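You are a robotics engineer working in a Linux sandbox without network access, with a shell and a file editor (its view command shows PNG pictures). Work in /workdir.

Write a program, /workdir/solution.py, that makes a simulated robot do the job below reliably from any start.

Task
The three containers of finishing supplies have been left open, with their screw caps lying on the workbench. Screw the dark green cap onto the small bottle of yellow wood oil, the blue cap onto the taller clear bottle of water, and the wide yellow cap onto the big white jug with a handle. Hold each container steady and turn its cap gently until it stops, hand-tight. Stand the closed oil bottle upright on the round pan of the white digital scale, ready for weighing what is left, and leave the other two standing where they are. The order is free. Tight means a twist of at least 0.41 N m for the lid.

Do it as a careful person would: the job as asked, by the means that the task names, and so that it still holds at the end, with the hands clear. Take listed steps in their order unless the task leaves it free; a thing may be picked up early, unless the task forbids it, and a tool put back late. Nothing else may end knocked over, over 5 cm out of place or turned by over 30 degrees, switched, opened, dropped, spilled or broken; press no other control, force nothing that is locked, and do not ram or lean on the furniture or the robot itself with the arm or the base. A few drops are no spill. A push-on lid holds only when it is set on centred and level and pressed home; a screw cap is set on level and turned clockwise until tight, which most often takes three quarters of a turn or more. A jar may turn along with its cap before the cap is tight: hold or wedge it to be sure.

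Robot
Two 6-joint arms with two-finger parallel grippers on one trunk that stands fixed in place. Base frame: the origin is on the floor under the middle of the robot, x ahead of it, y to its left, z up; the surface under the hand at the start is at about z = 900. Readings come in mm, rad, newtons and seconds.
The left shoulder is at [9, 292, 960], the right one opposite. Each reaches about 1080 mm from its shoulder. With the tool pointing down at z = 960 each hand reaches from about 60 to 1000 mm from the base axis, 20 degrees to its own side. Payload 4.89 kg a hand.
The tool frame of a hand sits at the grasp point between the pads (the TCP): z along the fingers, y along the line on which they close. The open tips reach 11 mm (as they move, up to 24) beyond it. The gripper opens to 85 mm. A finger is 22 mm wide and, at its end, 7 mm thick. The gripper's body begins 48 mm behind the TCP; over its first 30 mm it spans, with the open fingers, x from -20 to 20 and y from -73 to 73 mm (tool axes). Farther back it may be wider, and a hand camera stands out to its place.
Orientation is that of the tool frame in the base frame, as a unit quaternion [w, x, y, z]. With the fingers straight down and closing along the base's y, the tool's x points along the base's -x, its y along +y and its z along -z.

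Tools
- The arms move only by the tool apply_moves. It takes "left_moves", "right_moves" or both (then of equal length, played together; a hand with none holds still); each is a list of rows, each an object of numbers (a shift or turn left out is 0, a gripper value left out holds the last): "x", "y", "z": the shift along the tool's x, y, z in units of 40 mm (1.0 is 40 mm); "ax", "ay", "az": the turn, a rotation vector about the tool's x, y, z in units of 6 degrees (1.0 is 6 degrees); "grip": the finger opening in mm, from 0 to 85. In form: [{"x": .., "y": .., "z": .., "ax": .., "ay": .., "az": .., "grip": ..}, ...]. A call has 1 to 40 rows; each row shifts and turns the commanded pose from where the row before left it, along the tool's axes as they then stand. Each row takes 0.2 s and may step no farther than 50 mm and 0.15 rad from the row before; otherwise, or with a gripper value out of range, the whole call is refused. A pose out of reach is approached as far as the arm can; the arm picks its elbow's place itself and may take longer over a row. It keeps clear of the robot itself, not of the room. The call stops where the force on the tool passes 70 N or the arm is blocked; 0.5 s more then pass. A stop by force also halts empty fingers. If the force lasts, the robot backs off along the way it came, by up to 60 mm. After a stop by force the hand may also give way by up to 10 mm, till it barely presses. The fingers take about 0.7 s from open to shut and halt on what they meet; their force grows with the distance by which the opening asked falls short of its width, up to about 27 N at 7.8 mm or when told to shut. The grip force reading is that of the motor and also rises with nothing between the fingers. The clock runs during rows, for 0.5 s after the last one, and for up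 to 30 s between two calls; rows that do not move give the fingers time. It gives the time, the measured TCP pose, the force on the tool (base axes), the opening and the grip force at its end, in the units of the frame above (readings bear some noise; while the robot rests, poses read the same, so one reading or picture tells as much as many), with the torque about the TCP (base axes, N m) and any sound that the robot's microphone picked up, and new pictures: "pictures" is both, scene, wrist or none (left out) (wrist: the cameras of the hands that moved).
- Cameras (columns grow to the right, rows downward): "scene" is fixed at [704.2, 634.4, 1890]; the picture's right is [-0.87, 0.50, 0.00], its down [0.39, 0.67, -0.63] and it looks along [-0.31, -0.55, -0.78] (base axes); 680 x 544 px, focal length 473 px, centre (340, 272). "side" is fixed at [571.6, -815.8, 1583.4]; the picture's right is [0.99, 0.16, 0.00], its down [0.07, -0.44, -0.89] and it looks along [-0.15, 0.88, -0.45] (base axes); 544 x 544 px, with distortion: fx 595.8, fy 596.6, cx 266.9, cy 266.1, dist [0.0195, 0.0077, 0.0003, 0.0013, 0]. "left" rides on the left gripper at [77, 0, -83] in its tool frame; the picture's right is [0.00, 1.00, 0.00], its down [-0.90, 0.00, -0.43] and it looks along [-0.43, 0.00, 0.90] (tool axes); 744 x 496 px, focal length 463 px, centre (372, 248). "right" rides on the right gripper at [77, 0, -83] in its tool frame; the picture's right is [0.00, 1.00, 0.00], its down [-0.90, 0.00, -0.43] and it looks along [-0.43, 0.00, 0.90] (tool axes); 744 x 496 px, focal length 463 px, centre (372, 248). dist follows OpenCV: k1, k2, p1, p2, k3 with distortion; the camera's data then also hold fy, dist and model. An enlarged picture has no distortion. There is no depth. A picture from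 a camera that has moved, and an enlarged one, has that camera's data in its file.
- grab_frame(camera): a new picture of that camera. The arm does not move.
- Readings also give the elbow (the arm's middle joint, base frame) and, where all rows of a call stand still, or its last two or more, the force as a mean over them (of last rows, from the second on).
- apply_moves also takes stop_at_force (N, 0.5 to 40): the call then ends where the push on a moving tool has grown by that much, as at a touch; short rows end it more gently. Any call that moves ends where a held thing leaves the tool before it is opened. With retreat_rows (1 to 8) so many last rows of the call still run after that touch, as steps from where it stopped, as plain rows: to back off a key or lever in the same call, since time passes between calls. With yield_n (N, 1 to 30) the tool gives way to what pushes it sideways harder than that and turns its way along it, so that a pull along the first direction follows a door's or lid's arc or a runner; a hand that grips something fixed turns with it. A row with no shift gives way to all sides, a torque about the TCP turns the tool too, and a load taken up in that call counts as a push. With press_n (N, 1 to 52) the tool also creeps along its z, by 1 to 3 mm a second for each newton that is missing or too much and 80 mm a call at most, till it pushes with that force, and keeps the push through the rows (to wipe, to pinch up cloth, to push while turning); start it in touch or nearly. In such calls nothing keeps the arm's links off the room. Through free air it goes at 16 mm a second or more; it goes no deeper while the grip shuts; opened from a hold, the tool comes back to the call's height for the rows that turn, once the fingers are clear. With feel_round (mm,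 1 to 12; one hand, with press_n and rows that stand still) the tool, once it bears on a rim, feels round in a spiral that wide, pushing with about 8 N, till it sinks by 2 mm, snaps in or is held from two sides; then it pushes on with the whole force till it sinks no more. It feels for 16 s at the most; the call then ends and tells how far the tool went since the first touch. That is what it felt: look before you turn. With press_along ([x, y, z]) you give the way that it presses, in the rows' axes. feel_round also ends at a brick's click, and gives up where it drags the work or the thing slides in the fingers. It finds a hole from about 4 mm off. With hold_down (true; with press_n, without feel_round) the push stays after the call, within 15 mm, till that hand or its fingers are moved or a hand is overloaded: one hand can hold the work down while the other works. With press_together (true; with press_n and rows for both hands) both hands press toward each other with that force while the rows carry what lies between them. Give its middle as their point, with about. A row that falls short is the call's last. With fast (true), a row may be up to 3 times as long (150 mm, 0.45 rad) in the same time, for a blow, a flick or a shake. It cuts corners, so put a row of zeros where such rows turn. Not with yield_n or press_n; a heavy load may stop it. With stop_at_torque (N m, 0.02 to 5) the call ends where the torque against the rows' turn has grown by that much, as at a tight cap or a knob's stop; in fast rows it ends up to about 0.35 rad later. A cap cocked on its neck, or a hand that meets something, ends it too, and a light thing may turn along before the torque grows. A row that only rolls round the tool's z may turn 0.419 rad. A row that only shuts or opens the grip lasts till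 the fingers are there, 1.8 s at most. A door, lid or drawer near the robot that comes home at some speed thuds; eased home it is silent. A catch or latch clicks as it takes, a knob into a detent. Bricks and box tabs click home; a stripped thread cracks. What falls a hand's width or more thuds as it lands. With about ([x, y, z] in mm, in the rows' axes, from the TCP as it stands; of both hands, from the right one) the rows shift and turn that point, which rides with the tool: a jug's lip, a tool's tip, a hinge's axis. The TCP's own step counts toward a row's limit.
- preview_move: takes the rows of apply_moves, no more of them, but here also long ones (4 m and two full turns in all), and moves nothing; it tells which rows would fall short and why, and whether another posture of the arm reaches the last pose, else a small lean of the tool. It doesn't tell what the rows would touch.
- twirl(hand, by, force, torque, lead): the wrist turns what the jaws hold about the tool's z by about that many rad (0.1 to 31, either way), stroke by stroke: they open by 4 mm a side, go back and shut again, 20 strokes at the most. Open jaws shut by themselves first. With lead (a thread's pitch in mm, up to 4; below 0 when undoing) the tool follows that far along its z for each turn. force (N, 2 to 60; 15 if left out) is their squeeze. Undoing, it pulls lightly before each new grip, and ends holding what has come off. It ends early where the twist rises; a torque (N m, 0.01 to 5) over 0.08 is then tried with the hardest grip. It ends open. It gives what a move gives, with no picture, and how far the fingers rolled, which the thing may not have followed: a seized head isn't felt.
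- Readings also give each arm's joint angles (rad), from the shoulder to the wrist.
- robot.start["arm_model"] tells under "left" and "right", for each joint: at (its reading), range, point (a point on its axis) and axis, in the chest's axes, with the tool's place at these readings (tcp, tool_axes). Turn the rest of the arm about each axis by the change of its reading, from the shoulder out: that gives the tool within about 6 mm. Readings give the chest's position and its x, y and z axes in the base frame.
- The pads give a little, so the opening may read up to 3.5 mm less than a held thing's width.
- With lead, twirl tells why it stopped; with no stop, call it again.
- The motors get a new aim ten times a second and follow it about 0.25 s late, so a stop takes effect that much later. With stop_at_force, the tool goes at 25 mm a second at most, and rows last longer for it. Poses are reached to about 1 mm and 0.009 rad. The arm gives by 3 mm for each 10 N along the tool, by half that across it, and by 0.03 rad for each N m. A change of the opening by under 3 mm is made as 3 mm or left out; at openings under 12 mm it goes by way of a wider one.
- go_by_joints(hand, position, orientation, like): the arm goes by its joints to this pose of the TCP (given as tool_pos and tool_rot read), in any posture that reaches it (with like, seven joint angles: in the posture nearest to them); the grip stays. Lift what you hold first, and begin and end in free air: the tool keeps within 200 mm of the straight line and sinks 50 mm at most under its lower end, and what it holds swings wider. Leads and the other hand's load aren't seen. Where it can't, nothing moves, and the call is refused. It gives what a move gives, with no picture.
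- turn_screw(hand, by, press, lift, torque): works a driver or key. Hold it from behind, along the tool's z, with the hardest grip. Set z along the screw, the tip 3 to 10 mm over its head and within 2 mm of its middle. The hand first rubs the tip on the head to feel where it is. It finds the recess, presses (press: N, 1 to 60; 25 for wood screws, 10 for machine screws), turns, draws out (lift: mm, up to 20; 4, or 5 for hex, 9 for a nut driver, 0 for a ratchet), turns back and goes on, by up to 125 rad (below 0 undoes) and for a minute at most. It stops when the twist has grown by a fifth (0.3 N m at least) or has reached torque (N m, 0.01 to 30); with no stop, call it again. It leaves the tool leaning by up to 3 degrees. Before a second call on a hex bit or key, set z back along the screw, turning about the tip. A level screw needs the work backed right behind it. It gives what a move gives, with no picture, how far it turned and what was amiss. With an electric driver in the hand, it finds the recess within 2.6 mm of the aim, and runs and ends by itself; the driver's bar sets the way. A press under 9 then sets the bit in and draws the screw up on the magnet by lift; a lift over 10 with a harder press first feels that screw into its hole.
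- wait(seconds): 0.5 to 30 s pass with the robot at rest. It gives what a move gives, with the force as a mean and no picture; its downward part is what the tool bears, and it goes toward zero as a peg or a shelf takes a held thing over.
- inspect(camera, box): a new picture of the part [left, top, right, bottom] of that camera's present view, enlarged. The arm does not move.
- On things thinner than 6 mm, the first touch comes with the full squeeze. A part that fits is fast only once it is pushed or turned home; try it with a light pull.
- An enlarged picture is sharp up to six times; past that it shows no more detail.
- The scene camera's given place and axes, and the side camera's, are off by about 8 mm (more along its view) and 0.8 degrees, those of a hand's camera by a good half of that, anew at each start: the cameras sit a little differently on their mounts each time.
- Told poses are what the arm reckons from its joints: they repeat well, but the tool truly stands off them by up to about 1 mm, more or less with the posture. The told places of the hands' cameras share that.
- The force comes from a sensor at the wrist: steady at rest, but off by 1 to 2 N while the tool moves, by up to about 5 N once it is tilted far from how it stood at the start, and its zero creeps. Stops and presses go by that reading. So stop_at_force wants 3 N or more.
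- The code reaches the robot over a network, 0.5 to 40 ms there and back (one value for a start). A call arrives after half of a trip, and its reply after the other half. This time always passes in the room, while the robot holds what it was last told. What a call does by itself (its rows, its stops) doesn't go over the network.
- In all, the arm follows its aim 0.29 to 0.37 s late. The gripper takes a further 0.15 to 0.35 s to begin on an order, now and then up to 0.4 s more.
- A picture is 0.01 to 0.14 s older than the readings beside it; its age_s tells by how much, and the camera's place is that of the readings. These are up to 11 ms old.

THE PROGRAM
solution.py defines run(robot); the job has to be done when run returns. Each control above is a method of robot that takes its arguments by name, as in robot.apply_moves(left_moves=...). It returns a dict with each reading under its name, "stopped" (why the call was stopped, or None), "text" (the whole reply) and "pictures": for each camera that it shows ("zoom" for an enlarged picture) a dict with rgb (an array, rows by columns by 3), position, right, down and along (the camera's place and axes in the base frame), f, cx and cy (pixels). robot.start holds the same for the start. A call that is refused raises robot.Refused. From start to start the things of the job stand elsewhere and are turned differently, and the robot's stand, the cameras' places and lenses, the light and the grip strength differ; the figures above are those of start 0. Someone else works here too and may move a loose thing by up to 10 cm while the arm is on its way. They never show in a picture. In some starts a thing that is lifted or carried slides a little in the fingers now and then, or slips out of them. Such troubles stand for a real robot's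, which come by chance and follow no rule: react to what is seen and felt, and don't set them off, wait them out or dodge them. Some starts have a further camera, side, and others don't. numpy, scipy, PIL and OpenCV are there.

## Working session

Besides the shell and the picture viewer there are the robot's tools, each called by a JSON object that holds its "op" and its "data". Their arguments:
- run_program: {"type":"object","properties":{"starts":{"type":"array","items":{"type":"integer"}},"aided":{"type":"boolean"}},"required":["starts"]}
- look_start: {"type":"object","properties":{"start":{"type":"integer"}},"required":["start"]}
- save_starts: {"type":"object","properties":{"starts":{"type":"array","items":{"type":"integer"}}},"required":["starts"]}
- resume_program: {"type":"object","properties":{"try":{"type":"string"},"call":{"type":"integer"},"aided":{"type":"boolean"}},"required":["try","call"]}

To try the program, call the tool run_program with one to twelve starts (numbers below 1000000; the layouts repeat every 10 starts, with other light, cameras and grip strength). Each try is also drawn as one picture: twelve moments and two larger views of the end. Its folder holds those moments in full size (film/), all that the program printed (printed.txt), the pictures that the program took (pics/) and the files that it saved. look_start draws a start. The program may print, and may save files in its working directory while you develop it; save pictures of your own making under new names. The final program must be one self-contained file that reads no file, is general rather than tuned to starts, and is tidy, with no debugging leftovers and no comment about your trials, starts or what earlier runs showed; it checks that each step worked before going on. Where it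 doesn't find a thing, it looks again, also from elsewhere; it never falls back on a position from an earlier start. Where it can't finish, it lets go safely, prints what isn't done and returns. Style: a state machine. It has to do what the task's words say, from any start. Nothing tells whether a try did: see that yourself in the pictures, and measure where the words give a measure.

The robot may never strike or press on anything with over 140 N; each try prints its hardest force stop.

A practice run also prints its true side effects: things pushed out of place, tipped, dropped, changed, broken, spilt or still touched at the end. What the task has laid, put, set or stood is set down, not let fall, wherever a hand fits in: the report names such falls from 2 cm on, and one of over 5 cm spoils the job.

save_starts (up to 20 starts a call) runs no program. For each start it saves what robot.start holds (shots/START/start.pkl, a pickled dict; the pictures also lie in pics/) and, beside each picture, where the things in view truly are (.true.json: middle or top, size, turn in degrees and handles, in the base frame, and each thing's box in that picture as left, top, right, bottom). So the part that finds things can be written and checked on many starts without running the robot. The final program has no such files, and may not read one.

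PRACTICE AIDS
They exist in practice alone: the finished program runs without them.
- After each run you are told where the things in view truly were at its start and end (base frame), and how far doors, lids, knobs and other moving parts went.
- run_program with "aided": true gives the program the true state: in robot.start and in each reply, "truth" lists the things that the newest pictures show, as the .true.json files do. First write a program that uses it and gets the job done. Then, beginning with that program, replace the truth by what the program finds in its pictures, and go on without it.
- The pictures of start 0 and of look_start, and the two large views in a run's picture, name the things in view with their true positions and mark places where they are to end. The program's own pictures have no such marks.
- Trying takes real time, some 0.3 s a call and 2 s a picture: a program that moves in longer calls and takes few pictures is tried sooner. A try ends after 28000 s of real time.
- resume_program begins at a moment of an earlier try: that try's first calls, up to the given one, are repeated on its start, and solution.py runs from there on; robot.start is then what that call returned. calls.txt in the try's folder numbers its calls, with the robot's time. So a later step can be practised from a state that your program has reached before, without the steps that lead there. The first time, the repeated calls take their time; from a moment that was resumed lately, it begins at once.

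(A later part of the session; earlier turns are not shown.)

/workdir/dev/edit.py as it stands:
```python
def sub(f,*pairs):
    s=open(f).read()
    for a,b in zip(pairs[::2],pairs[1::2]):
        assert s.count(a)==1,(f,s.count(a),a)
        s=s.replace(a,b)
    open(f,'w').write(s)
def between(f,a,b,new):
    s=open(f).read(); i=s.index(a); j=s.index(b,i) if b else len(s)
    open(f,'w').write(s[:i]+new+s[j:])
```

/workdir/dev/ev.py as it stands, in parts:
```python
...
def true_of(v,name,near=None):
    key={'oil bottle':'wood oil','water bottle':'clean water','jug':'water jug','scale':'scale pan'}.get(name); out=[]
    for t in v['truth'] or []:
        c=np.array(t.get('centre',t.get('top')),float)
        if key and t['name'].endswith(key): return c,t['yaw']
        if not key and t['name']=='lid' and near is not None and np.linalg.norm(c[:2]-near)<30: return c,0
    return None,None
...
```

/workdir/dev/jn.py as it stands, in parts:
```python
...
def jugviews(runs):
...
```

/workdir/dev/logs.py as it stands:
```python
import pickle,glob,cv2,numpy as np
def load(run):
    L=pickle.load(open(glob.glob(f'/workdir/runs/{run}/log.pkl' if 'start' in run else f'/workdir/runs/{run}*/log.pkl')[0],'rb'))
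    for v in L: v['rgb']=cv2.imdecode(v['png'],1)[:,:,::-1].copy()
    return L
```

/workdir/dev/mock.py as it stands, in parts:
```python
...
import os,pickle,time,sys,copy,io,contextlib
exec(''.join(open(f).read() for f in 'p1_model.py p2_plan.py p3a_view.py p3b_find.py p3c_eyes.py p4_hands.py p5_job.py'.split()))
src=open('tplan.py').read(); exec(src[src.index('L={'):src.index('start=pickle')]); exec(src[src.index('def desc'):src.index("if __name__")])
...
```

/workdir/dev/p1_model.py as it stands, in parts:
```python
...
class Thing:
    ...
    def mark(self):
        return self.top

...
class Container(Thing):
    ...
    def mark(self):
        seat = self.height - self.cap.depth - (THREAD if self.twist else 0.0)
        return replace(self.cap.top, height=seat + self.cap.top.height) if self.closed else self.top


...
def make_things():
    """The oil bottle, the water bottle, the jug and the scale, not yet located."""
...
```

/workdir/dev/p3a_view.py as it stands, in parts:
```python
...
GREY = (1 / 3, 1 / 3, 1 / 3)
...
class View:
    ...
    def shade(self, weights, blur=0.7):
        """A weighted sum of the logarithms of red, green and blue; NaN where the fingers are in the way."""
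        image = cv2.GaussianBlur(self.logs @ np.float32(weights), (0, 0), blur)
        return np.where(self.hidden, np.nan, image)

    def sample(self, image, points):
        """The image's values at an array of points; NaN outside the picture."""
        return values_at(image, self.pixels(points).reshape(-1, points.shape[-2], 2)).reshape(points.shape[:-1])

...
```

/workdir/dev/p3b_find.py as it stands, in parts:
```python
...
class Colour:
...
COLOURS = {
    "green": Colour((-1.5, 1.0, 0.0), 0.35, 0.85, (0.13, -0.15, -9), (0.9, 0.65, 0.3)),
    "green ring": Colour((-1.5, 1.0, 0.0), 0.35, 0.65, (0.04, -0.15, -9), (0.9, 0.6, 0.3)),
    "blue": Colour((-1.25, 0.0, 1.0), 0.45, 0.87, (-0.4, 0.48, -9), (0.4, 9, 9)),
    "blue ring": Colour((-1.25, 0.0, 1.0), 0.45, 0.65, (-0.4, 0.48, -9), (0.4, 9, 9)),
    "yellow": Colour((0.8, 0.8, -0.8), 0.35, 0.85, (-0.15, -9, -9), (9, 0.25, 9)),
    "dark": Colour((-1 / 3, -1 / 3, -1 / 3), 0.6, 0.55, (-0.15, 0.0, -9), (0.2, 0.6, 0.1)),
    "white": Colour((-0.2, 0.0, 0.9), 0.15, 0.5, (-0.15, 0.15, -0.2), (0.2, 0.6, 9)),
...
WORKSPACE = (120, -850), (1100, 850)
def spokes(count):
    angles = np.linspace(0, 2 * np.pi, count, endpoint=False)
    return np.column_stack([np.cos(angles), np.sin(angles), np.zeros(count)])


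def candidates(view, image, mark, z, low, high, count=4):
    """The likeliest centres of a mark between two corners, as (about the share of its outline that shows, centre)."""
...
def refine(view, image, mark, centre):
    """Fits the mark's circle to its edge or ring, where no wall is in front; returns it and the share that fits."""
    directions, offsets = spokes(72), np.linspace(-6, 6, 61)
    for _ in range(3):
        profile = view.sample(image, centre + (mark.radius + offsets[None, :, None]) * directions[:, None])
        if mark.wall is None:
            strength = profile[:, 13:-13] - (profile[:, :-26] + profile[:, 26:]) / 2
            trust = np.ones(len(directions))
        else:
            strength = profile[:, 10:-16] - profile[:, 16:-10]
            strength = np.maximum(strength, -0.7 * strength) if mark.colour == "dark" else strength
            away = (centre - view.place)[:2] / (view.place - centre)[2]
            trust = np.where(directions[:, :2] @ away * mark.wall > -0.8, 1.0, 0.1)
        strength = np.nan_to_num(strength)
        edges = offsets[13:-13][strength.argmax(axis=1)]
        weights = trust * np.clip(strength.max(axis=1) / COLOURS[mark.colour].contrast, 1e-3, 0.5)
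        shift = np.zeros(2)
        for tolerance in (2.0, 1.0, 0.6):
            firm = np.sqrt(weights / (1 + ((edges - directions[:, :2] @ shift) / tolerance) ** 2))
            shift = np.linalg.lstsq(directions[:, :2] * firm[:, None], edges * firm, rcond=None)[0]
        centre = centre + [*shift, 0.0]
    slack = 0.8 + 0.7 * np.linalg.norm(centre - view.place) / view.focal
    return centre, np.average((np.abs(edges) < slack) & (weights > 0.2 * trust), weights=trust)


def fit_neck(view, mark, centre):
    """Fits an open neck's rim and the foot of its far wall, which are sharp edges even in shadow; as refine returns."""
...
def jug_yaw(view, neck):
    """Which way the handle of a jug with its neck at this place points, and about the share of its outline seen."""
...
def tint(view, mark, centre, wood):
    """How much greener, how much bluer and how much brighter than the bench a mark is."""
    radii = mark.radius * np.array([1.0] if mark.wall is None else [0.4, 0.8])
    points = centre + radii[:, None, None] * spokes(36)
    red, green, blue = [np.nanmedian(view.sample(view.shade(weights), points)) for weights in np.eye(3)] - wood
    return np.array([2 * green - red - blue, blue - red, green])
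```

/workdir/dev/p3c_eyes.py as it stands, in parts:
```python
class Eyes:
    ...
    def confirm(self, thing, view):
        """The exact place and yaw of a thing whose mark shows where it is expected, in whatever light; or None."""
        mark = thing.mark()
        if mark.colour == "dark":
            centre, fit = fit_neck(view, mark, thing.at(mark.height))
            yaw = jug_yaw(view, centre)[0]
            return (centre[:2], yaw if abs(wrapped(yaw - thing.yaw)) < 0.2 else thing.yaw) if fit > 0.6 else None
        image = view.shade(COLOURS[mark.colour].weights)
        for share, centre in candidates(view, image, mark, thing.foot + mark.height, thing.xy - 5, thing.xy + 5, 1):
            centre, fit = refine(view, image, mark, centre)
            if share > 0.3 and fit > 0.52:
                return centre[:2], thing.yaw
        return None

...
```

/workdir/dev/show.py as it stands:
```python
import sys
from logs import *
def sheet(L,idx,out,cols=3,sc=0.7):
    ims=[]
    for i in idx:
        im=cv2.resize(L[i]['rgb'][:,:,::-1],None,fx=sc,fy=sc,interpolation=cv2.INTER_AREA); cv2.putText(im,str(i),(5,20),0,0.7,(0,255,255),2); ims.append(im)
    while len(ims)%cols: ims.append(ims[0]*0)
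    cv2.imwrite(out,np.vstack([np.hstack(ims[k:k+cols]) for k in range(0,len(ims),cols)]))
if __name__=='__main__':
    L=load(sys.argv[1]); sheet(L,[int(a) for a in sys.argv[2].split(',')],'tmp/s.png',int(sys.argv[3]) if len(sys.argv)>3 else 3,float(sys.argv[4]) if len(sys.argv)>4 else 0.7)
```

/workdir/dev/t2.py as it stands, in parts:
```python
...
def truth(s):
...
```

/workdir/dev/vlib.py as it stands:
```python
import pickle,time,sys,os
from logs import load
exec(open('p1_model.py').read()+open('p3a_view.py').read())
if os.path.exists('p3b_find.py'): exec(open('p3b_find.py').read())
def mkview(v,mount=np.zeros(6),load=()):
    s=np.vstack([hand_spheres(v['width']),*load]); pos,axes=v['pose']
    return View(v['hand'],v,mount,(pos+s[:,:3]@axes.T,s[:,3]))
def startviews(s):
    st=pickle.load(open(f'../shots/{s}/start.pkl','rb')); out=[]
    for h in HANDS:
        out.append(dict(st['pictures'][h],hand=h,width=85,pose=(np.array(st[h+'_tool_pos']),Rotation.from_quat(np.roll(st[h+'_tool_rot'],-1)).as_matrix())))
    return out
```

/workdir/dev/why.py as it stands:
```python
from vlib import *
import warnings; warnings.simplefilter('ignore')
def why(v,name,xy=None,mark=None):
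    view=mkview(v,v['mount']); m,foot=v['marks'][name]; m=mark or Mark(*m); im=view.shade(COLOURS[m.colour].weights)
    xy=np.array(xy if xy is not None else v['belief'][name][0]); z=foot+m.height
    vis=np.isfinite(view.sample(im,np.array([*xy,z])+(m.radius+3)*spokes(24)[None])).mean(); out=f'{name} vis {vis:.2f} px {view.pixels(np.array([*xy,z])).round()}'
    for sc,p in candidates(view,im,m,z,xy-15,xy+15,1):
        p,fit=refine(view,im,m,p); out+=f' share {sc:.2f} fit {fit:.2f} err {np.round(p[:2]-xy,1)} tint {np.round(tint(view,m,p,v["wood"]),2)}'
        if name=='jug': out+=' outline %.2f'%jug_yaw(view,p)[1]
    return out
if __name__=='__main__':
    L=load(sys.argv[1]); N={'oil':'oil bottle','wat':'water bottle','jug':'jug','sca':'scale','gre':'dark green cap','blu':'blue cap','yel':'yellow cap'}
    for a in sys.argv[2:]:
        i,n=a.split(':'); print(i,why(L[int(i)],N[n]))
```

```bash
cd /workdir/dev; python ev.py 015_start32 0 40; python ev.py 015_start33 14 50
```

```text
0 l [330, 330, 1350] survey 
1 l [330, 330, 1350] survey 
2 l [330, 330, 1349] survey 
3 r [330, -330, 1350] survey 
4 r [330, -330, 1350] survey 
5 r [330, -330, 1350] survey 
6 r [330, -131, 1349] look_over -sca oil(-1.4,-0.6) wat(-1.4,-0.5) -jug greC(-2.0,-2.6) bluC?[348, 48] yelC(-1.5,-0.5)
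7 l [330, 330, 1350] look_over sca(-5.3,-1.2) -jug
8 l [521, 130, 1350] look_over -jug
9 r [521, -230, 1350] look_over -jug
10 l [420, 130, 1350] look_over -jug
11 r [330, -330, 1350] look_over -jug
12 l [650, 330, 1349] look_over -jug
13 r [590, -130, 1349] look_over -jug
14 r [651, -410, 1350] look_over -jug
15 l [330, 330, 1350] look_over -jug
16 l [330, 131, 1350] look_over -jug
17 r [330, -330, 1350] look_over -jug
18 l [520, 410, 1350] look_over -jug
19 r [330, -131, 1350] look_over -jug
20 l [330, 330, 1350] survey 
21 l [330, 330, 1350] survey 
22 l [330, 330, 1350] survey 
23 r [330, -330, 1350] survey 
24 r [330, -330, 1350] survey 
25 r [331, -330, 1350] survey 
26 l [330, 131, 1350] look_over sca(-5.6,-2.6) oil(-2.0,-1.3) wat(-4.1,0.6) -jug greC?[379, 268] bluC(-1.0,0.4) yelC?[349, -198]
27 r [420, -230, 1350] look_over -jug
28 l [520, 129, 1349] look_over -jug
29 r [590, -231, 1350] look_over jug(-1.2,-1.2)y-1
30 l [350, 302, 1000] survey 
31 l [349, 301, 1000] survey 
32 l [349, 301, 1000] survey 
33 r [348, -298, 1000] survey 
34 r [349, -298, 1000] survey 
35 r [349, -298, 1000] survey 
36 l [330, 130, 1350] look_over sca(-5.0,-2.0) oil(-1.2,-0.9) wat(-2.7,0.4) -jug greC?[379, 268] bluC(-0.7,0.2) yelC?[349, -199]
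37 r [590, -330, 1350] look_over jug(-1.4,-0.7)y-2
38 l [379, 268, 1001] fetch_cap greC(-1.0,-0.6)
39 l [378, 270, 954] fetch_cap greC(-1.7,-0.5)
14 r [397, -242, 1000] survey 
15 l [421, 130, 1350] look_over sca(-1.4,-6.9) oil(-0.1,-3.9) wat(0.4,-2.1) -jug greC?[430, 266] bluC(-0.8,-1.9) yelC?[398, -202]
16 r [520, -331, 1350] look_over jug(-0.8,0.9)y-3
17 l [430, 266, 1000] fetch_cap greC(-1.7,-1.9)
18 l [427, 268, 953] fetch_cap greC(-2.0,-1.9)
19 l [636, 221, 1127] ready_hold oil(0.5,-1.3)
20 l [636, 221, 1126] ready_hold oil(0.4,-1.3)
21 l [636, 221, 1126] set_cap -oil
22 l [420, 130, 1350] look_over sca(-2.1,-6.5) oil(-0.7,-3.2) wat(0.1,-1.8) -jug greC?[635, 46] bluC(-1.1,-1.4) yelC?[398, -201]
23 r [520, -330, 1350] look_over jug(-0.6,1.0)y-1
24 l [635, 45, 1000] fetch_cap greC(-2.2,-1.2)
25 l [636, 47, 953] fetch_cap greC(-2.0,-1.1)
26 l [637, 222, 1125] ready_hold oil(-0.0,-1.1)
27 l [637, 222, 1125] ready_hold oil(-0.1,-1.1)
28 l [637, 222, 1125] set_cap -oil
29 l [420, 130, 1350] look_over sca(-1.6,-6.6) oil(-0.0,-3.3) wat(0.2,-1.9) -jug greC?[454, 285] bluC(-0.9,-1.6) yelC?[398, -201]
30 r [520, -330, 1350] look_over jug(-0.9,0.9)y-1
31 l [455, 286, 1000] fetch_cap greC(-2.1,-2.4)
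32 l [453, 287, 954] fetch_cap greC(-2.5,-2.2)
33 l [637, 222, 1126] ready_hold oil(0.5,-1.1)
34 l [637, 221, 1126] ready_hold oil(0.6,-0.8)
35 l [637, 222, 1126] set_cap -oil
36 l [420, 130, 1350] look_over sca(-0.9,-6.9) oil(0.7,-3.8) wat(0.5,-2.2) -jug greC?[576, -194] bluC(-0.6,-2.0) yelC?[398, -202]
37 r [520, -331, 1350] look_over jug(-0.4,1.1)y-1
38 l [576, -193, 1001] fetch_cap greC(0.8,-1.6)
39 l [581, -193, 953] fetch_cap greC(1.2,-1.7)
40 l [590, 240, 1126] ready_hold oil(0.7,-0.6)
41 l [591, 240, 1126] ready_hold oil(0.6,-0.5)
42 l [591, 240, 1126] set_cap oil(0.2,-0.8)
43 l [612, 230, 1092] tighten oil(-1.3,-0.6)
44 l [611, 231, 1131] let_go oil(-1.5,-0.7)
45 l [420, 130, 1351] look_over sca(-1.7,-7.2) oil(-2.9,-4.7) wat(0.2,-2.2) -jug bluC(-0.9,-2.0) yelC?[398, -202]
46 r [520, -330, 1350] look_over jug(-0.7,0.8)y-1
47 l [621, 158, 1024] ready_hold oil(-1.1,-4.2)
48 l [715, 137, 1011] carry_bottle -sca
49 r [330, -330, 1351] look_over -sca -oil -wat jug(-1.0,1.6)y-2 bluC?[396, 49] yelC?[398, -199]
```

```bash
cd /workdir/dev; python - <<'E'
from why import *
from show import sheet
A=load('015_start32'); B=load('015_start33')
for i in (6,9,13,14,27,29,37): print(i,why(A[i],'jug',(663,-377)))
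for i in (20,21,28,35,42): print(i,why(B[i],'oil bottle'))
sheet(A+B,[9,14,13,len(A)+20,len(A)+21,len(A)+42],'tmp/s.png',3,0.8)
E
```

```text
6 jug vis 0.00 px [110. 516.]
9 jug vis 0.46 px [181. 352.] share 0.53 fit 0.08 err [0.3 8.6] tint [nan nan nan] outline 0.42
13 jug vis 0.71 px [ 22. 274.] share 0.76 fit 0.57 err [-1.3 -0.3] tint [ 0.05  0.28 -0.31] outline 0.51
14 jug vis 1.00 px [425. 191.] share 0.91 fit 0.66 err [-5.1 -0.7] tint [ 0.04  0.28 -1.07] outline 0.71
27 jug vis 0.62 px [204. 448.] share 0.46 fit 0.22 err [-9.8  1.4] tint [ 0.09  0.27 -0.8 ] outline 0.53
29 jug vis 1.00 px [167. 271.] share 0.89 fit 0.98 err [-1.2 -1.2] tint [ 0.07  0.26 -0.23] outline 0.81
37 jug vis 1.00 px [306. 272.] share 0.95 fit 0.99 err [-1.4 -0.7] tint [ 0.07  0.27 -0.41] outline 0.80
20 oil bottle vis 1.00 px [385. 171.] share 0.40 fit 0.76 err [-0. -0.] tint [ 0.19  0.26 -0.49]
21 oil bottle vis 1.00 px [385. 171.] share 0.14 fit 0.36 err [-7.3  1.4] tint [ 0.01  0.26 -0.67]
28 oil bottle vis 1.00 px [385. 172.] share 0.17 fit 0.38 err [-7.5  1.6] tint [ 0.    0.26 -0.65]
35 oil bottle vis 1.00 px [386. 170.] share 0.30 fit 0.74 err [-1.  -0.4] tint [ 0.17  0.26 -0.43]
42 oil bottle vis 1.00 px [371. 176.] share 0.67 fit 0.82 err [-0.4 -0.4] tint [ 0.24  0.27 -0.44]
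```

View /workdir/dev/tmp/s.png

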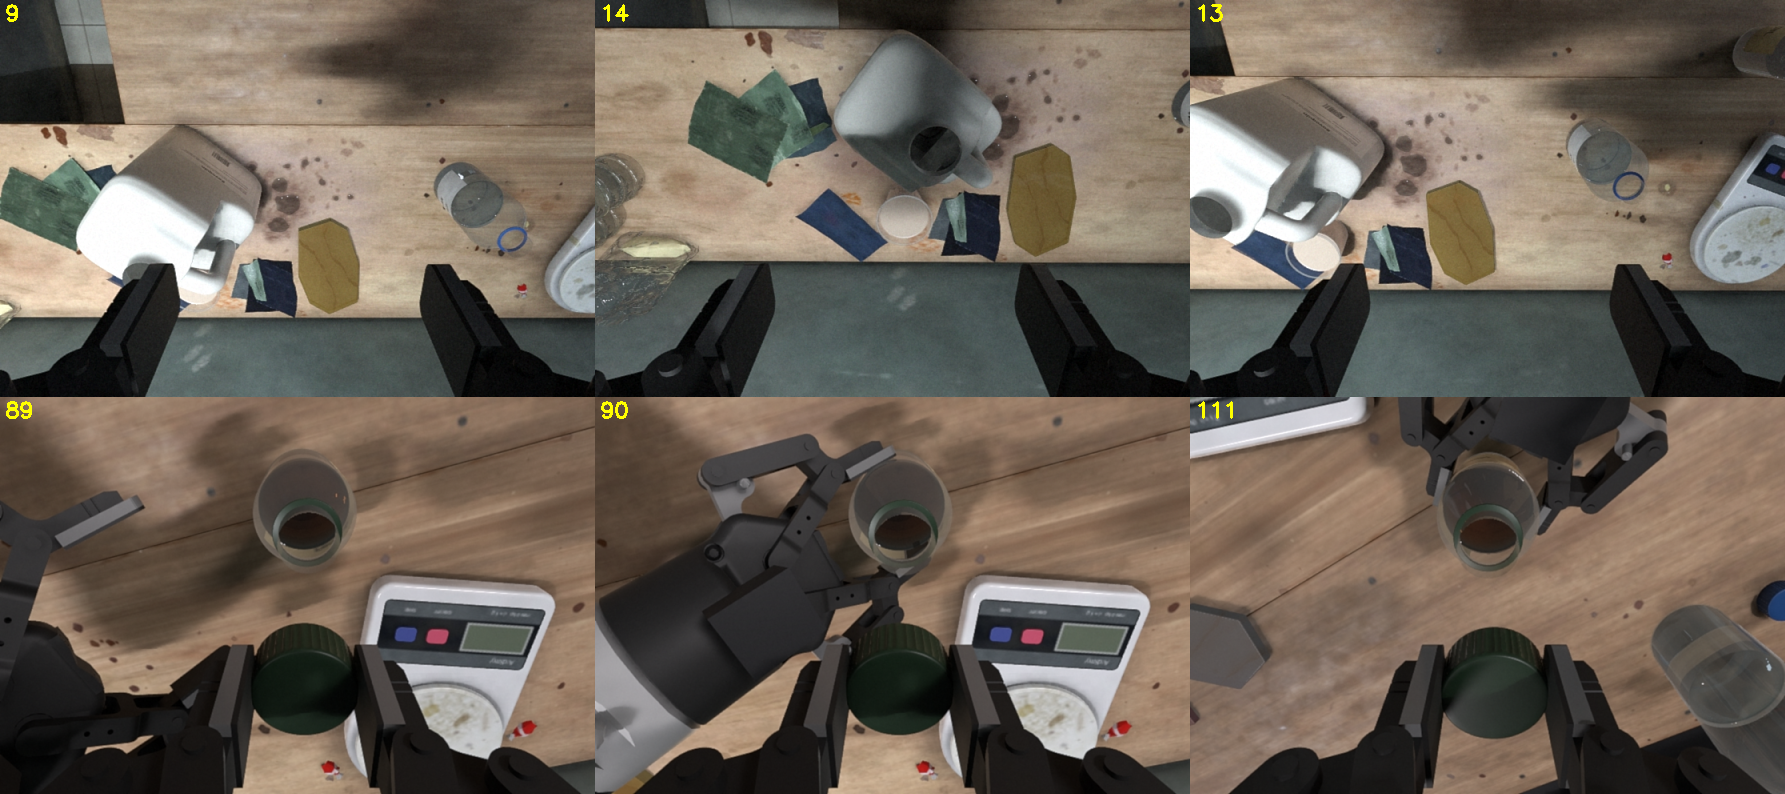

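```bash
cd /workdir/dev; cat reg.py fp.py trk.py
```

```text
from vlib import *
import warnings,glob; warnings.simplefilter('ignore')
exec(open('p3c_eyes.py').read())
from ev import true_of
def things_for(v):
    oil,water,jug,scale=make_things(); D={t.name:t for t in (oil,water,jug,scale,oil.cap,water.cap,jug.cap)}
    for c,cl in zip((oil,water,jug),v['closed']): c.closed=cl
    for n,t in D.items(): t.xy,t.yaw,t.foot=v['belief'][n]
    return D
def main(runs,allthings=True):
    S={}
    for run in runs:
        L=load(run); known={}
        for i,v in enumerate(L):
            if 'mount' not in v: continue
            view=mkview(v,v['mount']); E=Eyes.__new__(Eyes); E.wood={v['hand']:v['wood']}; D=things_for(v)
            far=v['pose'][0][2]>1340 and 'look_over' in v['where']
            for n in (D if far else v['found']):
                t=D[n]
                if 'cap' in n and (v['belief'][n][0] is None): continue
                c,y=true_of(v,n,v['belief'][n][0]); exact=c is not None
                if c is None: c=v['belief'][n][0]
                if c is None: continue
                m=t.mark(); z=t.foot+m.height; P=np.array([*c[:2],z])
                vis=np.isfinite(view.sample(view.shade(GREY),P+(m.radius+3)*spokes(24)[None])).mean()
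                ob=np.degrees(np.arctan2(np.linalg.norm((P-view.place)[:2]),view.place[2]-z))
                r=E.locate(t,view); s=S.setdefault((n,getattr(t,'closed',False),'far' if far else 'near'),dict(n=0,miss=[],bad=[],err=[],yaw=[]))
                tag=f"{run[:3]}s{run.split('start')[-1]}:{i}"
                if vis>0.9 and ob<42:
                    s['n']+=1
                    if r is None: s['miss'].append(tag)
                if r is not None:
                    e=r[0]-c[:2]; d=(P-view.place)[:2]; d/=np.linalg.norm(d)
                    if np.linalg.norm(e)>7: s['bad'].append((tag,e.round().tolist()))
                    elif exact: s['err'].append([e@d,np.cross(d,e)])
                    if n=='jug' and exact: s['yaw'].append((np.degrees(r[1])-y+180)%360-180)
    for k in sorted(S):
        s=S[k]; e=np.array(s['err']).reshape(-1,2)
        print(k,'n',s['n'],'miss',len(s['miss']),s['miss'][:6],'BAD',s['bad'][:4],'err along/across',e.mean(0).round(1),e.std(0).round(1),('yaw max %.0f'%np.abs(s['yaw']).max() if s['yaw'] else ''))
if __name__=='__main__':
    main([os.path.basename(d) for a in sys.argv[1:] for d in sorted(glob.glob(f'../runs/{a}*')) if os.path.exists(d+'/log.pkl')])
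# scores of true and false candidates that pass the tint gate
from reg import *
from t2 import truth
R={}
def scan(view,D,wood,T,tag):
    for n,t in D.items():
        m=t.mark(); col=COLOURS[m.colour]; im=view.shade(col.weights)
        for share,c in candidates(view,im,m,t.foot+m.height,*WORKSPACE):
            if share<0.5: break
            c,fit=refine(view,im,m,c); sh=tint(view,m,c,wood)
            if fit<0.4 or not np.all((sh>col.low)&(sh<col.high)): continue
            o=jug_yaw(view,c)[1] if m.colour=='dark' else 1
            if T.get(n,0) is None: continue
            ok=n in T and np.linalg.norm(c[:2]-T[n])<25
            R.setdefault((n,getattr(t,'closed',False)),[]).append((ok,round(share,2),round(float(fit),2),round(float(o),2),tag,c[:2].round().tolist(),sh.round(2).tolist()))
NM={'oil':'oil bottle','water':'water bottle','jug':'jug','pan':'scale','green':'dark green cap','blue':'blue cap','yellow':'yellow cap'}
for s in range(20):
    T={NM[k]:v for k,v in truth(s).items() if k in NM}
    for v in startviews(s):
        view=mkview(v); wood=np.median(view.logs[view.hidden==0],axis=0)
        for closed in (False,True):
            D=things_for(dict(closed=[closed]*3,belief={n:(None,0,900) for n in NM.values()}))
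            scan(view,{n:t for n,t in D.items() if not closed or hasattr(t,'closed')},wood,{} if closed else T,f"{s}{v['hand'][0]}")
for run in [os.path.basename(d) for a in sys.argv[1:] for d in sorted(glob.glob(f'../runs/{a}*')) if os.path.exists(d+'/log.pkl')]:
    L=load(run); s=int(run.split('start')[-1])
    for i,v in enumerate(L):
        if 'look_over' not in v['where']: continue
        T={NM[k]:x for k,x in truth(s%10).items() if k in NM}; D=things_for(v)
        for n in T:
            b=v['belief'][n][0]; c,_=true_of(v,n,b)
            if c is not None: T[n]=c[:2]
            elif b is not None and np.linalg.norm(b-T[n])<130: T[n]=b
        if v['belief']['oil bottle'][2]>900: T['oil bottle']=T['scale']
        scan(mkview(v,v['mount']),D,v['wood'],T,f'{run[:3]}s{s}:{i}')
for k,r in sorted(R.items()):
    t=np.array([a[1:4] for a in r if a[0]]).reshape(-1,3); q=t.prod(1)
    print(k,len(t),'true quality pct 5/15/30/50',np.percentile(q,[5,15,30,50]).round(2) if len(q) else '')
    for a in sorted([a for a in r if not a[0]],key=lambda a:-np.prod(a[1:4]))[:3]: print('     false %.2f'%np.prod(a[1:4]),a[1:])
# tracking scores: at the true place, and at places where the thing is not
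from reg import *
rng=np.random.default_rng(0); R={}
for run in [os.path.basename(d) for a in sys.argv[1:] for d in sorted(glob.glob(f'../runs/{a}*')) if os.path.exists(d+'/log.pkl')]:
    L=load(run)
    for i,v in enumerate(L):
        if 'mount' not in v or 'look_over' in v['where']: continue
        view=mkview(v,v['mount']); D=things_for(v)
        for n in v['found']:
            t=D[n]; m=t.mark(); im=view.shade(COLOURS[m.colour].weights); xy=t.xy
            for k in range(7):
                a=rng.uniform(0,7); p=xy+(rng.uniform(0,2.5) if k==0 else rng.uniform(14,80))*np.array([np.cos(a),np.sin(a)])
                for share,c in candidates(view,im,m,t.foot+m.height,p-4,p+4,1):
                    c,fit=refine(view,im,m,c); e=np.linalg.norm(c[:2]-xy)
                    if k and e<5: continue
                    o=jug_yaw(view,c)[1] if m.colour=='dark' else 1
                    R.setdefault((n,getattr(t,'closed',False)),[]).append((k==0,round(float(share),2),round(float(fit),2),round(float(o),2),f"{run[:3]}s{run.split('start')[-1]}:{i}",round(e,1),tint(view,m,c,v['wood']).round(2).tolist()))
for k,r in sorted(R.items()):
    print(k,sum(a[0] for a in r))
    for a in sorted([a for a in r if a[0]],key=lambda a:a[1]*a[2]*a[3])[:4]: print('   true ',a[1:])
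    for a in sorted([a for a in r if not a[0]],key=lambda a:-a[1]*a[2]*a[3])[:2]: print('   false',a[1:])
```

```bash
cd /workdir/dev; cat > ring.py <<'E'
from vlib import *
from ev import true_of
import glob,warnings; warnings.simplefilter('ignore')
runs=[os.path.basename(os.path.dirname(p)) for p in sorted(glob.glob('../runs/01[3-9]*/log.pkl'))]
V=[]
for run in runs:
    for i,v in enumerate(load(run)):
        if 'mount' in v and not v['closed'][0] and 'oil bottle' in v.get('found',{}):
            c,_=true_of(v,'oil bottle')
            if c is None: continue
            view=mkview(v,v['mount']); p=np.array([*c[:2],1031.])
            vis=np.isfinite(view.sample(view.shade(GREY),p+19*spokes(24)[None])).mean()
            if vis>0.9: V.append((run,i,v,view,p))
m=make_things()[0].top
for w,con in (((-1.5,1,0),.35),((-1.25,1,0),.25),((-1,1,0),.2),((-1.1,1.5,-.4),.2),((-1.3,1.7,-0.5),.25),((-1,2,-1),.2),((-1.2,2,-.8),.25),((-1.5,1.5,0),.25)):
    COLOURS['green ring'].contrast=con; R={True:[],False:[]}
    for run,i,v,view,p in V:
        im=view.shade(w); sh,c=candidates(view,im,m,p[2],p[:2]-6,p[:2]+6,1)[0]; c,f=refine(view,im,m,c)
        others=[(s*refine(view,im,m,q)[1],s) for s,q in candidates(view,im,m,p[2],*WORKSPACE,5) if np.linalg.norm(q-p)>12 and np.all((tint(view,m,q,v['wood'])>COLOURS['green ring'].low)&(tint(view,m,q,v['wood'])<COLOURS['green ring'].high))]
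        R[v['pose'][0][2]<1300].append((sh,f,sh*f,np.linalg.norm(c-p),max(others,default=(0,0))[0]))
    for k in R:
        a=np.array(R[k]); print(w,con,'near' if k else 'far ',len(a),'share',np.percentile(a[:,0],[0,10,50]).round(2),'fit',np.percentile(a[:,1],[0,10,50]).round(2),'match',np.percentile(a[:,2],[0,10,50]).round(2),'err',np.percentile(a[:,3],[50,90,100]).round(1),'false',np.percentile(a[:,4],[90,100]).round(2))
E
python ring.py
```

```text
(-1.5, 1, 0) 0.35 near 39 share [0.12 0.47 0.7 ] fit [0.72 0.75 0.88] match [0.09 0.36 0.6 ] err [1.1 1.9 2.2] false [0.14 0.16]
(-1.5, 1, 0) 0.35 far  27 share [0.25 0.74 0.97] fit [0.71 0.76 0.99] match [0.18 0.56 0.95] err [1.9 3.5 4.8] false [0.21 0.27]
(-1.25, 1, 0) 0.25 near 39 share [0.32 0.57 0.73] fit [0.75 0.82 0.88] match [0.25 0.47 0.67] err [1.2 1.9 2.2] false [0.13 0.15]
(-1.25, 1, 0) 0.25 far  27 share [0.47 0.82 0.98] fit [0.79 0.83 1.  ] match [0.4  0.71 0.98] err [1.8 3.5 4.8] false [0.19 0.25]
(-1, 1, 0) 0.2 near 39 share [0.51 0.56 0.89] fit [0.58 0.8  0.94] match [0.3  0.44 0.85] err [1.3 1.8 2.2] false [0.08 0.14]
(-1, 1, 0) 0.2 far  27 share [0.52 0.74 0.93] fit [0.58 0.86 0.99] match [0.31 0.64 0.91] err [1.8 3.4 4.6] false [0.12 0.19]
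(-1.1, 1.5, -0.4) 0.2 near 39 share [0.49 0.54 0.87] fit [0.58 0.72 0.96] match [0.29 0.41 0.83] err [1.3 1.8 2.1] false [0.09 0.11]
(-1.1, 1.5, -0.4) 0.2 far  27 share [0.6  0.84 0.95] fit [0.61 0.89 1.  ] match [0.37 0.77 0.93] err [1.9 3.4 4.7] false [0.13 0.19]
(-1.3, 1.7, -0.5) 0.25 near 39 share [0.49 0.55 0.79] fit [0.65 0.86 0.92] match [0.32 0.5  0.73] err [1.3 1.9 2.2] false [0.09 0.15]
(-1.3, 1.7, -0.5) 0.25 far  27 share [0.72 0.82 0.97] fit [0.85 0.87 1.  ] match [0.62 0.71 0.97] err [1.9 3.4 4.8] false [0.13 0.2 ]
(-1, 2, -1) 0.2 near 39 share [0.4  0.49 0.7 ] fit [0.56 0.62 0.89] match [0.24 0.31 0.63] err [1.2 1.8 2.3] false [0.1  0.15]
(-1, 2, -1) 0.2 far  27 share [0.66 0.78 0.91] fit [0.68 0.83 0.96] match [0.45 0.66 0.85] err [1.9 3.4 4.8] false [0.11 0.24]
(-1.2, 2, -0.8) 0.25 near 39 share [0.44 0.51 0.76] fit [0.57 0.67 0.92] match [0.26 0.35 0.73] err [1.3 1.8 2.2] false [0.08 0.13]
(-1.2, 2, -0.8) 0.25 far  27 share [0.63 0.8  0.92] fit [0.58 0.86 0.99] match [0.37 0.71 0.9 ] err [1.9 3.4 4.8] false [0.1 0.2]
(-1.5, 1.5, 0) 0.25 near 39 share [0.53 0.56 0.9 ] fit [0.61 0.81 0.96] match [0.32 0.47 0.87] err [1.3 1.8 2.2] false [0.11 0.14]
(-1.5, 1.5, 0) 0.25 far  27 share [0.54 0.79 0.96] fit [0.65 0.87 1.  ] match [0.35 0.72 0.96] err [1.9 3.4 4.6] false [0.13 0.2 ]
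```

```bash
cd /workdir/dev; python - <<'E'
s=open('ring.py').read()
s=s.replace("m=make_things()[0].top","""from t2 import truth
for st in range(20):
    for v in startviews(st):
        view=mkview(v); v['wood']=np.median(view.logs[view.hidden==0],axis=0); p=np.array([*truth(st)['oil'],1031.])
        if np.isfinite(view.sample(view.shade(GREY),p+25*spokes(24)[None])).mean()>0.9: V.append((st,0,v,view,p))
m=make_things()[0].top""").replace("p[:2]-6,p[:2]+6","p[:2]-11,p[:2]+11").replace(">12 and",">20 and")
i=s.index('for w,con in'); j=s.index('\n',i)
s=s[:i]+"for w,con in (((-1.5,1,0),.35),((-1.3,1.7,-0.5),.25),((-1.3,1.7,-0.5),.2),((-1.4,1.6,-0.35),.22),((-1.4,1.7,-0.5),.22),((-1.4,1.5,-0.2),.22)):"+s[j:]
open('ring.py','w').write(s)
E
python ring.py
cat > jn5.py <<'E'
from jn import *
from t2 import truth
runs=[os.path.basename(os.path.dirname(p)) for p in sorted(glob.glob('../runs/01[3-9]*/log.pkl'))]
V=[(f'{r[-2:]}:{i}',v,view,p) for r,i,v,view,p,y in jugviews(runs)]
for st in range(20):
    for v in startviews(st):
        view=mkview(v); v['wood']=np.median(view.logs[view.hidden==0],axis=0); V.append((f'{st}{v["hand"][0]}',v,view,np.array([*truth(st)['jug'],1155.])))
m=make_things()[2].top; col=COLOURS['dark']; T=[];F=[]
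for tag,v,view,p in V:
    im=view.shade(col.weights); vis=np.isfinite(view.sample(im,p+25*spokes(24)[None])).mean()
    for share,c in candidates(view,im,m,1155,*WORKSPACE):
        if share<0.27: break
        c1,f1=refine(view,im,m,c); c2,f2=fit_neck(view,m,c); sh=tint(view,m,c2,v['wood'])
        if not np.all((sh>col.low)&(sh<col.high)): continue
        o=jug_yaw(view,c2)[1]; e1,e2=np.linalg.norm(c1-p),np.linalg.norm(c2-p)
        (T if e2<(5 if 'mount' in v else 14) else F).append((tag,*np.round([vis,share,f1,f2,o,share*f1*o,share*f2*o,e1,e2],2).tolist()))
print('tag vis share old new outline oldmatch newmatch e1 e2')
for r in sorted([t for t in T if t[1]>0.9],key=lambda r:r[7])[:22]: print('T',r)
for r in sorted(F,key=lambda r:-r[7])[:10]: print('F',r)
for r in sorted(F,key=lambda r:-r[5])[:5]: print('F',r)
a=np.array([t[1:] for t in T if ':' in t[0]]); print(len(a),a[:,7].mean(),a[:,8].mean())
E
python jn5.py
```

```text
(-1.5, 1, 0) 0.35 near 39 share [0.2  0.46 0.66] fit [0.35 0.75 0.88] match [0.07 0.35 0.58] err [1.2 2.  7.8] false [0.14 0.16]
(-1.5, 1, 0) 0.35 far  57 share [-0.03  0.56  0.96] fit [0.12 0.72 0.99] match [-0.01  0.41  0.95] err [ 3.2 10.8 14.3] false [0.21 0.98]
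(-1.3, 1.7, -0.5) 0.25 near 39 share [0.48 0.56 0.76] fit [0.62 0.86 0.92] match [0.3  0.51 0.71] err [1.3 1.9 2.2] false [0.09 0.15]
(-1.3, 1.7, -0.5) 0.25 far  57 share [-0.01  0.76  0.95] fit [0.07 0.85 1.  ] match [-0.    0.66  0.95] err [ 3.2 10.7 14.1] false [0.13 0.94]
(-1.3, 1.7, -0.5) 0.2 near 39 share [0.47 0.58 0.79] fit [0.65 0.87 0.92] match [0.31 0.53 0.73] err [1.3 1.8 2.2] false [0.1  0.16]
(-1.3, 1.7, -0.5) 0.2 far  57 share [0.   0.81 0.98] fit [0.12 0.86 1.  ] match [0.   0.71 0.97] err [ 3.2 10.7 14.2] false [0.15 0.96]
(-1.4, 1.6, -0.35) 0.22 near 39 share [0.5  0.59 0.77] fit [0.72 0.83 0.9 ] match [0.36 0.51 0.7 ] err [1.3 1.8 2.2] false [0.11 0.17]
(-1.4, 1.6, -0.35) 0.22 far  57 share [-0.    0.79  0.98] fit [0.14 0.85 1.  ] match [-0.    0.69  0.97] err [ 3.2 10.7 14.2] false [0.15 0.97]
(-1.4, 1.7, -0.5) 0.22 near 39 share [0.47 0.58 0.75] fit [0.74 0.82 0.89] match [0.36 0.48 0.66] err [1.2 1.8 2.2] false [0.12 0.17]
(-1.4, 1.7, -0.5) 0.22 far  57 share [-0.01  0.78  0.98] fit [0.12 0.82 1.  ] match [-0.    0.64  0.97] err [ 3.2 10.8 14.2] false [0.16 0.97]
(-1.4, 1.5, -0.2) 0.22 near 39 share [0.5  0.61 0.81] fit [0.65 0.87 0.93] match [0.32 0.56 0.75] err [1.2 1.8 2.1] false [0.12 0.15]
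(-1.4, 1.5, -0.2) 0.22 far  57 share [0.   0.79 0.98] fit [0.11 0.86 1.  ] match [0.   0.71 0.97] err [ 3.2 10.7 14.1] false [0.14 0.95]
tag vis share old new outline oldmatch newmatch e1 e2
T ('30:50', 1.0, 0.51, 0.62, 0.72, 0.53, 0.17, 0.2, 0.48, 0.69)
T ('14r', 1.0, 0.61, 0.22, 0.67, 0.62, 0.08, 0.25, 6.31, 9.25)
T ('35:50', 1.0, 0.64, 0.7, 0.82, 0.52, 0.23, 0.27, 2.06, 0.88)
T ('35:49', 1.0, 0.63, 0.75, 0.85, 0.52, 0.25, 0.28, 1.82, 0.8)
T ('20:58', 1.0, 0.55, 0.59, 0.75, 0.73, 0.24, 0.3, 1.53, 2.05)
T ('33:65', 1.0, 0.6, 0.91, 0.86, 0.61, 0.33, 0.32, 1.08, 1.51)
T ('36:34', 1.0, 0.71, 0.47, 0.7, 0.63, 0.21, 0.32, 2.02, 1.76)
T ('18r', 1.0, 0.8, 0.77, 0.69, 0.58, 0.36, 0.32, 0.61, 1.16)
T ('33:64', 1.0, 0.63, 0.93, 0.86, 0.61, 0.35, 0.33, 0.87, 1.27)
T ('36:29', 1.0, 0.71, 0.47, 0.71, 0.64, 0.22, 0.33, 1.99, 1.97)
T ('30:45', 1.0, 0.58, 0.48, 0.76, 0.84, 0.23, 0.36, 0.56, 0.44)
T ('30:40', 1.0, 0.59, 0.35, 0.79, 0.82, 0.17, 0.38, 2.93, 0.63)
T ('30:51', 1.0, 0.76, 0.76, 0.89, 0.57, 0.33, 0.38, 0.14, 0.55)
T ('35:35', 1.0, 0.66, 0.97, 0.85, 0.7, 0.45, 0.39, 1.27, 1.17)
T ('8r', 1.0, 0.92, 0.85, 0.74, 0.57, 0.44, 0.39, 9.99, 8.9)
T ('30:52', 1.0, 0.77, 0.78, 0.89, 0.59, 0.35, 0.4, 0.4, 0.6)
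T ('34:45', 1.0, 0.62, 0.62, 0.79, 0.82, 0.32, 0.4, 0.66, 0.88)
T ('32:63', 1.0, 0.68, 0.78, 0.93, 0.65, 0.34, 0.41, 1.19, 1.07)
T ('35:7', 1.0, 0.9, 0.94, 0.71, 0.65, 0.55, 0.41, 2.48, 2.5)
T ('35:45', 1.0, 0.69, 0.96, 0.85, 0.69, 0.46, 0.41, 1.04, 1.01)
T ('31:15', 1.0, 0.82, 0.98, 0.8, 0.64, 0.52, 0.42, 1.83, 2.04)
T ('32:62', 1.0, 0.69, 0.62, 0.92, 0.66, 0.29, 0.42, 2.07, 1.4)
F ('35:43', 1.0, 0.91, 0.67, 0.69, 0.5, 0.31, 0.32, 11.26, 10.75)
F ('3l', 0.0, 0.77, 0.55, 0.5, 0.62, 0.26, 0.24, 654.04, 656.6)
F ('30:52', 1.0, 0.71, 0.26, 0.57, 0.45, 0.08, 0.18, 115.86, 118.75)
F ('20:32', 1.0, 0.87, 0.78, 0.54, 0.37, 0.25, 0.17, 73.06, 72.89)
F ('20:41', 1.0, 0.87, 0.8, 0.52, 0.38, 0.27, 0.17, 72.43, 72.28)
F ('12r', 0.25, 0.86, 0.6, 0.52, 0.37, 0.19, 0.17, 501.24, 497.99)
F ('14r', 1.0, 0.85, 0.7, 0.5, 0.41, 0.24, 0.17, 24.3, 21.38)
F ('24:50', 1.0, 0.72, 0.27, 0.55, 0.4, 0.08, 0.16, 70.24, 69.95)
F ('30:27', 1.0, 0.84, 0.8, 0.54, 0.36, 0.24, 0.16, 73.54, 73.36)
F ('30:36', 1.0, 0.85, 0.82, 0.53, 0.36, 0.25, 0.16, 73.79, 73.91)
F ('3l', 0.0, 0.77, 0.55, 0.5, 0.62, 0.26, 0.24, 654.04, 656.6)
F ('30:52', 1.0, 0.58, 0.16, 0.47, 0.54, 0.05, 0.15, 66.35, 72.89)
F ('20:46', 1.0, 0.57, 0.32, 0.26, 0.52, 0.1, 0.08, 20.68, 23.55)
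F ('10r', 1.0, 0.74, 0.32, 0.41, 0.52, 0.12, 0.16, 66.07, 62.67)
F ('13r', 0.75, 0.69, 0.56, 0.45, 0.51, 0.2, 0.16, 86.54, 84.37)
90 1.3545555555555557 1.303777777777778
```

```bash
cd /workdir/dev; python - <<'E'
from edit import *
sub('p3b_find.py','''    "green ring": Colour((-1.5, 1.0, 0.0), 0.35, 0.65,''','''    "green ring": Colour((-1.4, 1.6, -0.35), 0.22, 0.55,''',
 '''0.6, 0.55, (-0.15, 0.0, -9)''','''0.6, 0.38, (-0.15, 0.0, -9)''',
 '''            strength = np.maximum(strength, -0.7 * strength) if mark.colour == "dark" else strength
''','')
sub('p3c_eyes.py','''            centre, fit = refine(view, image, mark, centre)
            yaw, outline = jug_yaw(view, centre) if mark.colour == "dark" else (thing.yaw, 1.0)
''','''            if mark.colour == "dark":
                centre, fit = fit_neck(view, mark, centre)
                yaw, outline = jug_yaw(view, centre)
            else:
                centre, fit = refine(view, image, mark, centre)
                yaw, outline = thing.yaw, 1.0
''')
sub('reg.py','''    for n,t in D.items(): t.xy''','''    for c,tw in zip((oil,water,jug),v.get('twist',[0]*3)): c.twist=tw
    for n,t in D.items(): t.xy''')
sub('fp.py',"c,fit=refine(view,im,m,c); sh","c,fit=fit_neck(view,m,c) if m.colour=='dark' else refine(view,im,m,c); sh")
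sub('trk.py',"c,fit=refine(view,im,m,c); e","c,fit=fit_neck(view,m,c) if m.colour=='dark' else refine(view,im,m,c); e")
E
export OMP_NUM_THREADS=1 OPENBLAS_NUM_THREADS=1; (python reg.py 013 014 015 > tmp/reg.txt 2>&1 &) ; python fp.py 014 015 | cut -c1-200; sleep 20; cat tmp/reg.txt
```

```text
('blue cap', False) 92 true quality pct 5/15/30/50 [0.95 0.96 0.96 0.97]
     false 0.75 (0.94, 0.8, 1.0, '7r', [868.0, -459.0], [-0.03999999910593033, 0.6700000166893005, -0.5])
     false 0.67 (0.83, 0.81, 1.0, '4l', [712.0, 285.0], [-0.11999999731779099, 0.6700000166893005, -1.1299999952316284])
     false 0.58 (0.79, 0.74, 1.0, '015s32:7', [707.0, 281.0], [-0.12999999523162842, 0.6600000262260437, -1.0399999618530273])
('dark green cap', False) 51 true quality pct 5/15/30/50 [0.61 0.94 0.96 0.96]
     false 0.97 (1.0, 0.97, 1.0, '015s33:37', [578.0, -192.0], [0.3499999940395355, 0.3799999952316284, -0.25])
     false 0.95 (1.0, 0.95, 1.0, '015s33:22', [635.0, 46.0], [0.41999998688697815, 0.38999998569488525, -0.5])
     false 0.95 (1.0, 0.95, 1.0, '015s33:36', [576.0, -194.0], [0.33000001311302185, 0.3799999952316284, -0.28999999165534973])
('jug', False) 66 true quality pct 5/15/30/50 [0.11 0.21 0.41 0.62]
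     false 0.29 (0.63, 0.76, 0.61, '014s30:47', [709.0, 218.0], [-0.0, 0.1899999976158142, -0.5])
     false 0.25 (0.65, 0.7, 0.56, '015s36:45', [782.0, 338.0], [-0.009999999776482582, 0.1899999976158142, -0.6899999976158142])
     false 0.25 (0.68, 0.68, 0.55, '015s36:35', [782.0, 339.0], [-0.009999999776482582, 0.1899999976158142, -0.6700000166893005])
('jug', True) 7 true quality pct 5/15/30/50 [0.8  0.83 0.93 0.99]
     false 0.67 (0.86, 0.78, 1.0, '7r', [562.0, -311.0], [-0.009999999776482582, 0.1599999964237213, 0.44999998807907104])
     false 0.56 (0.83, 0.68, 1.0, '014s34:50', [620.0, -325.0], [0.0, 0.17000000178813934, 0.5400000214576721])
     false 0.37 (0.79, 0.47, 1.0, '9r', [452.0, -332.0], [0.03999999910593033, 0.009999999776482582, 0.41999998688697815])
('oil bottle', False) 73 true quality pct 5/15/30/50 [0.52 0.69 0.86 0.98]
     false 0.30 (0.57, 0.53, 1.0, '014s34:18', [524.0, -40.0], [0.05000000074505806, 0.5899999737739563, -0.07999999821186066])
('oil bottle', True) 30 true quality pct 5/15/30/50 [0.92 0.93 0.93 0.94]
     false 0.77 (0.88, 0.87, 1.0, '1l', [352.0, 198.0], [0.14000000059604645, 0.17000000178813934, -0.5600000023841858])
     false 0.50 (0.91, 0.55, 1.0, '9r', [501.0, -406.0], [0.18000000715255737, 0.36000001430511475, -1.7400000095367432])
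     false 0.41 (0.81, 0.51, 1.0, '014s30:36', [412.0, -410.0], [0.18000000715255737, 0.27000001072883606, -1.7300000190734863])
('scale', False) 87 true quality pct 5/15/30/50 [0.29 0.36 0.46 0.55]
('water bottle', False) 92 true quality pct 5/15/30/50 [0.48 0.81 0.98 1.  ]
('water bottle', True) 16 true quality pct 5/15/30/50 [0.88 0.96 0.96 0.97]
     false 0.90 (1.0, 0.9, 1.0, '17l', [513.0, -134.0], [-0.14000000059604645, 0.47999998927116394, -0.14000000059604645])
     false 0.58 (0.95, 0.61, 1.0, '014s30:36', [632.0, -397.0], [-0.07000000029802322, 0.8500000238418579, -0.5299999713897705])
     false 0.54 (0.94, 0.57, 1.0, '014s30:41', [639.0, -386.0], [-0.07999999821186066, 0.8399999737739563, -0.6000000238418579])
('yellow cap', False) 93 true quality pct 5/15/30/50 [0.93 0.95 0.96 0.97]
     false 0.98 (1.0, 0.98, 1.0, '014s30:47', [302.0, 280.0], [0.5600000023841858, -0.6000000238418579, 0.4300000071525574])
     false 0.94 (1.0, 0.94, 1.0, '014s30:41', [479.0, 131.0], [1.1100000143051147, -1.2000000476837158, 0.4099999964237213])
     false 0.54 (0.9, 0.6, 1.0, '015s32:50', [909.0, -519.0], [0.019999999552965164, 0.029999999329447746, 0.4699999988079071])
('blue cap', False, 'far') n 59 miss 0 [] BAD [] err along/across [ 0.2 -0.4] [1. 1.] 
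('blue cap', False, 'near') n 18 miss 0 [] BAD [] err along/across [-1.1 -0.7] [0.8 0.8] 
('dark green cap', False, 'far') n 24 miss 0 [] BAD [] err along/across [-1.2 -1.2] [1.5 1.2] 
('dark green cap', False, 'near') n 26 miss 0 [] BAD [] err along/across [-1.5 -0.7] [0.7 1. ] 
('jug', False, 'far') n 57 miss 1 ['015s31:24'] BAD [] err along/across [-0.  -0.5] [1.  0.9] yaw max 3
('jug', False, 'near') n 27 miss 5 ['013s20:46', '013s20:52', '013s20:64', '015s33:63', '015s35:48'] BAD [] err along/across [-0.  0.] [0.9 0.5] yaw max 3
('jug', True, 'far') n 7 miss 0 [] BAD [] err along/across [-0.2 -0.6] [1.1 0.8] yaw max 5
('jug', True, 'near') n 14 miss 0 [] BAD [] err along/across [-1.5  0.1] [0.7 0.8] yaw max 5
('oil bottle', False, 'far') n 39 miss 0 [] BAD [] err along/across [ 0.  -0.7] [1.2 1.4] 
('oil bottle', False, 'near') n 39 miss 0 [] BAD [] err along/across [ 0.5 -0.5] [0.6 0.9] 
('oil bottle', True, 'far') n 33 miss 1 ['015s36:31'] BAD [] err along/across [-1.4 -0.3] [1.6 1.3] 
('oil bottle', True, 'near') n 17 miss 0 [] BAD [('013s20:25', [8.0, 1.0]), ('013s23:33', [2.0, -9.0])] err along/across [-1.6 -0.3] [1.1 0.9] 
('scale', False, 'far') n 47 miss 0 [] BAD [('015s33:15', [-1.0, -7.0]), ('015s33:45', [-2.0, -7.0])] err along/across [-0.6 -0.7] [2.1 2. ] 
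('scale', False, 'near') n 0 miss 0 [] BAD [] err along/across [nan nan] [nan nan] 
('water bottle', False, 'far') n 60 miss 0 [] BAD [] err along/across [ 0.  -0.3] [1.1 1.1] 
('water bottle', False, 'near') n 27 miss 0 [] BAD [] err along/across [ 0.1 -1. ] [0.6 0.6] 
('water bottle', True, 'far') n 18 miss 0 [] BAD [] err along/across [-1.9 -0.2] [1.4 1. ] 
('water bottle', True, 'near') n 16 miss 0 [] BAD [] err along/across [-1.1 -0.4] [1. 1.] 
('yellow cap', False, 'far') n 73 miss 0 [] BAD [('013s24:55', [106.0, -2.0])] err along/across [-0.1 -0.1] [1.  0.9] 
('yellow cap', False, 'near') n 32 miss 2 ['013s24:58', '013s24:62'] BAD [] err along/across [-0.4 -0.3] [1. 1.] 
```

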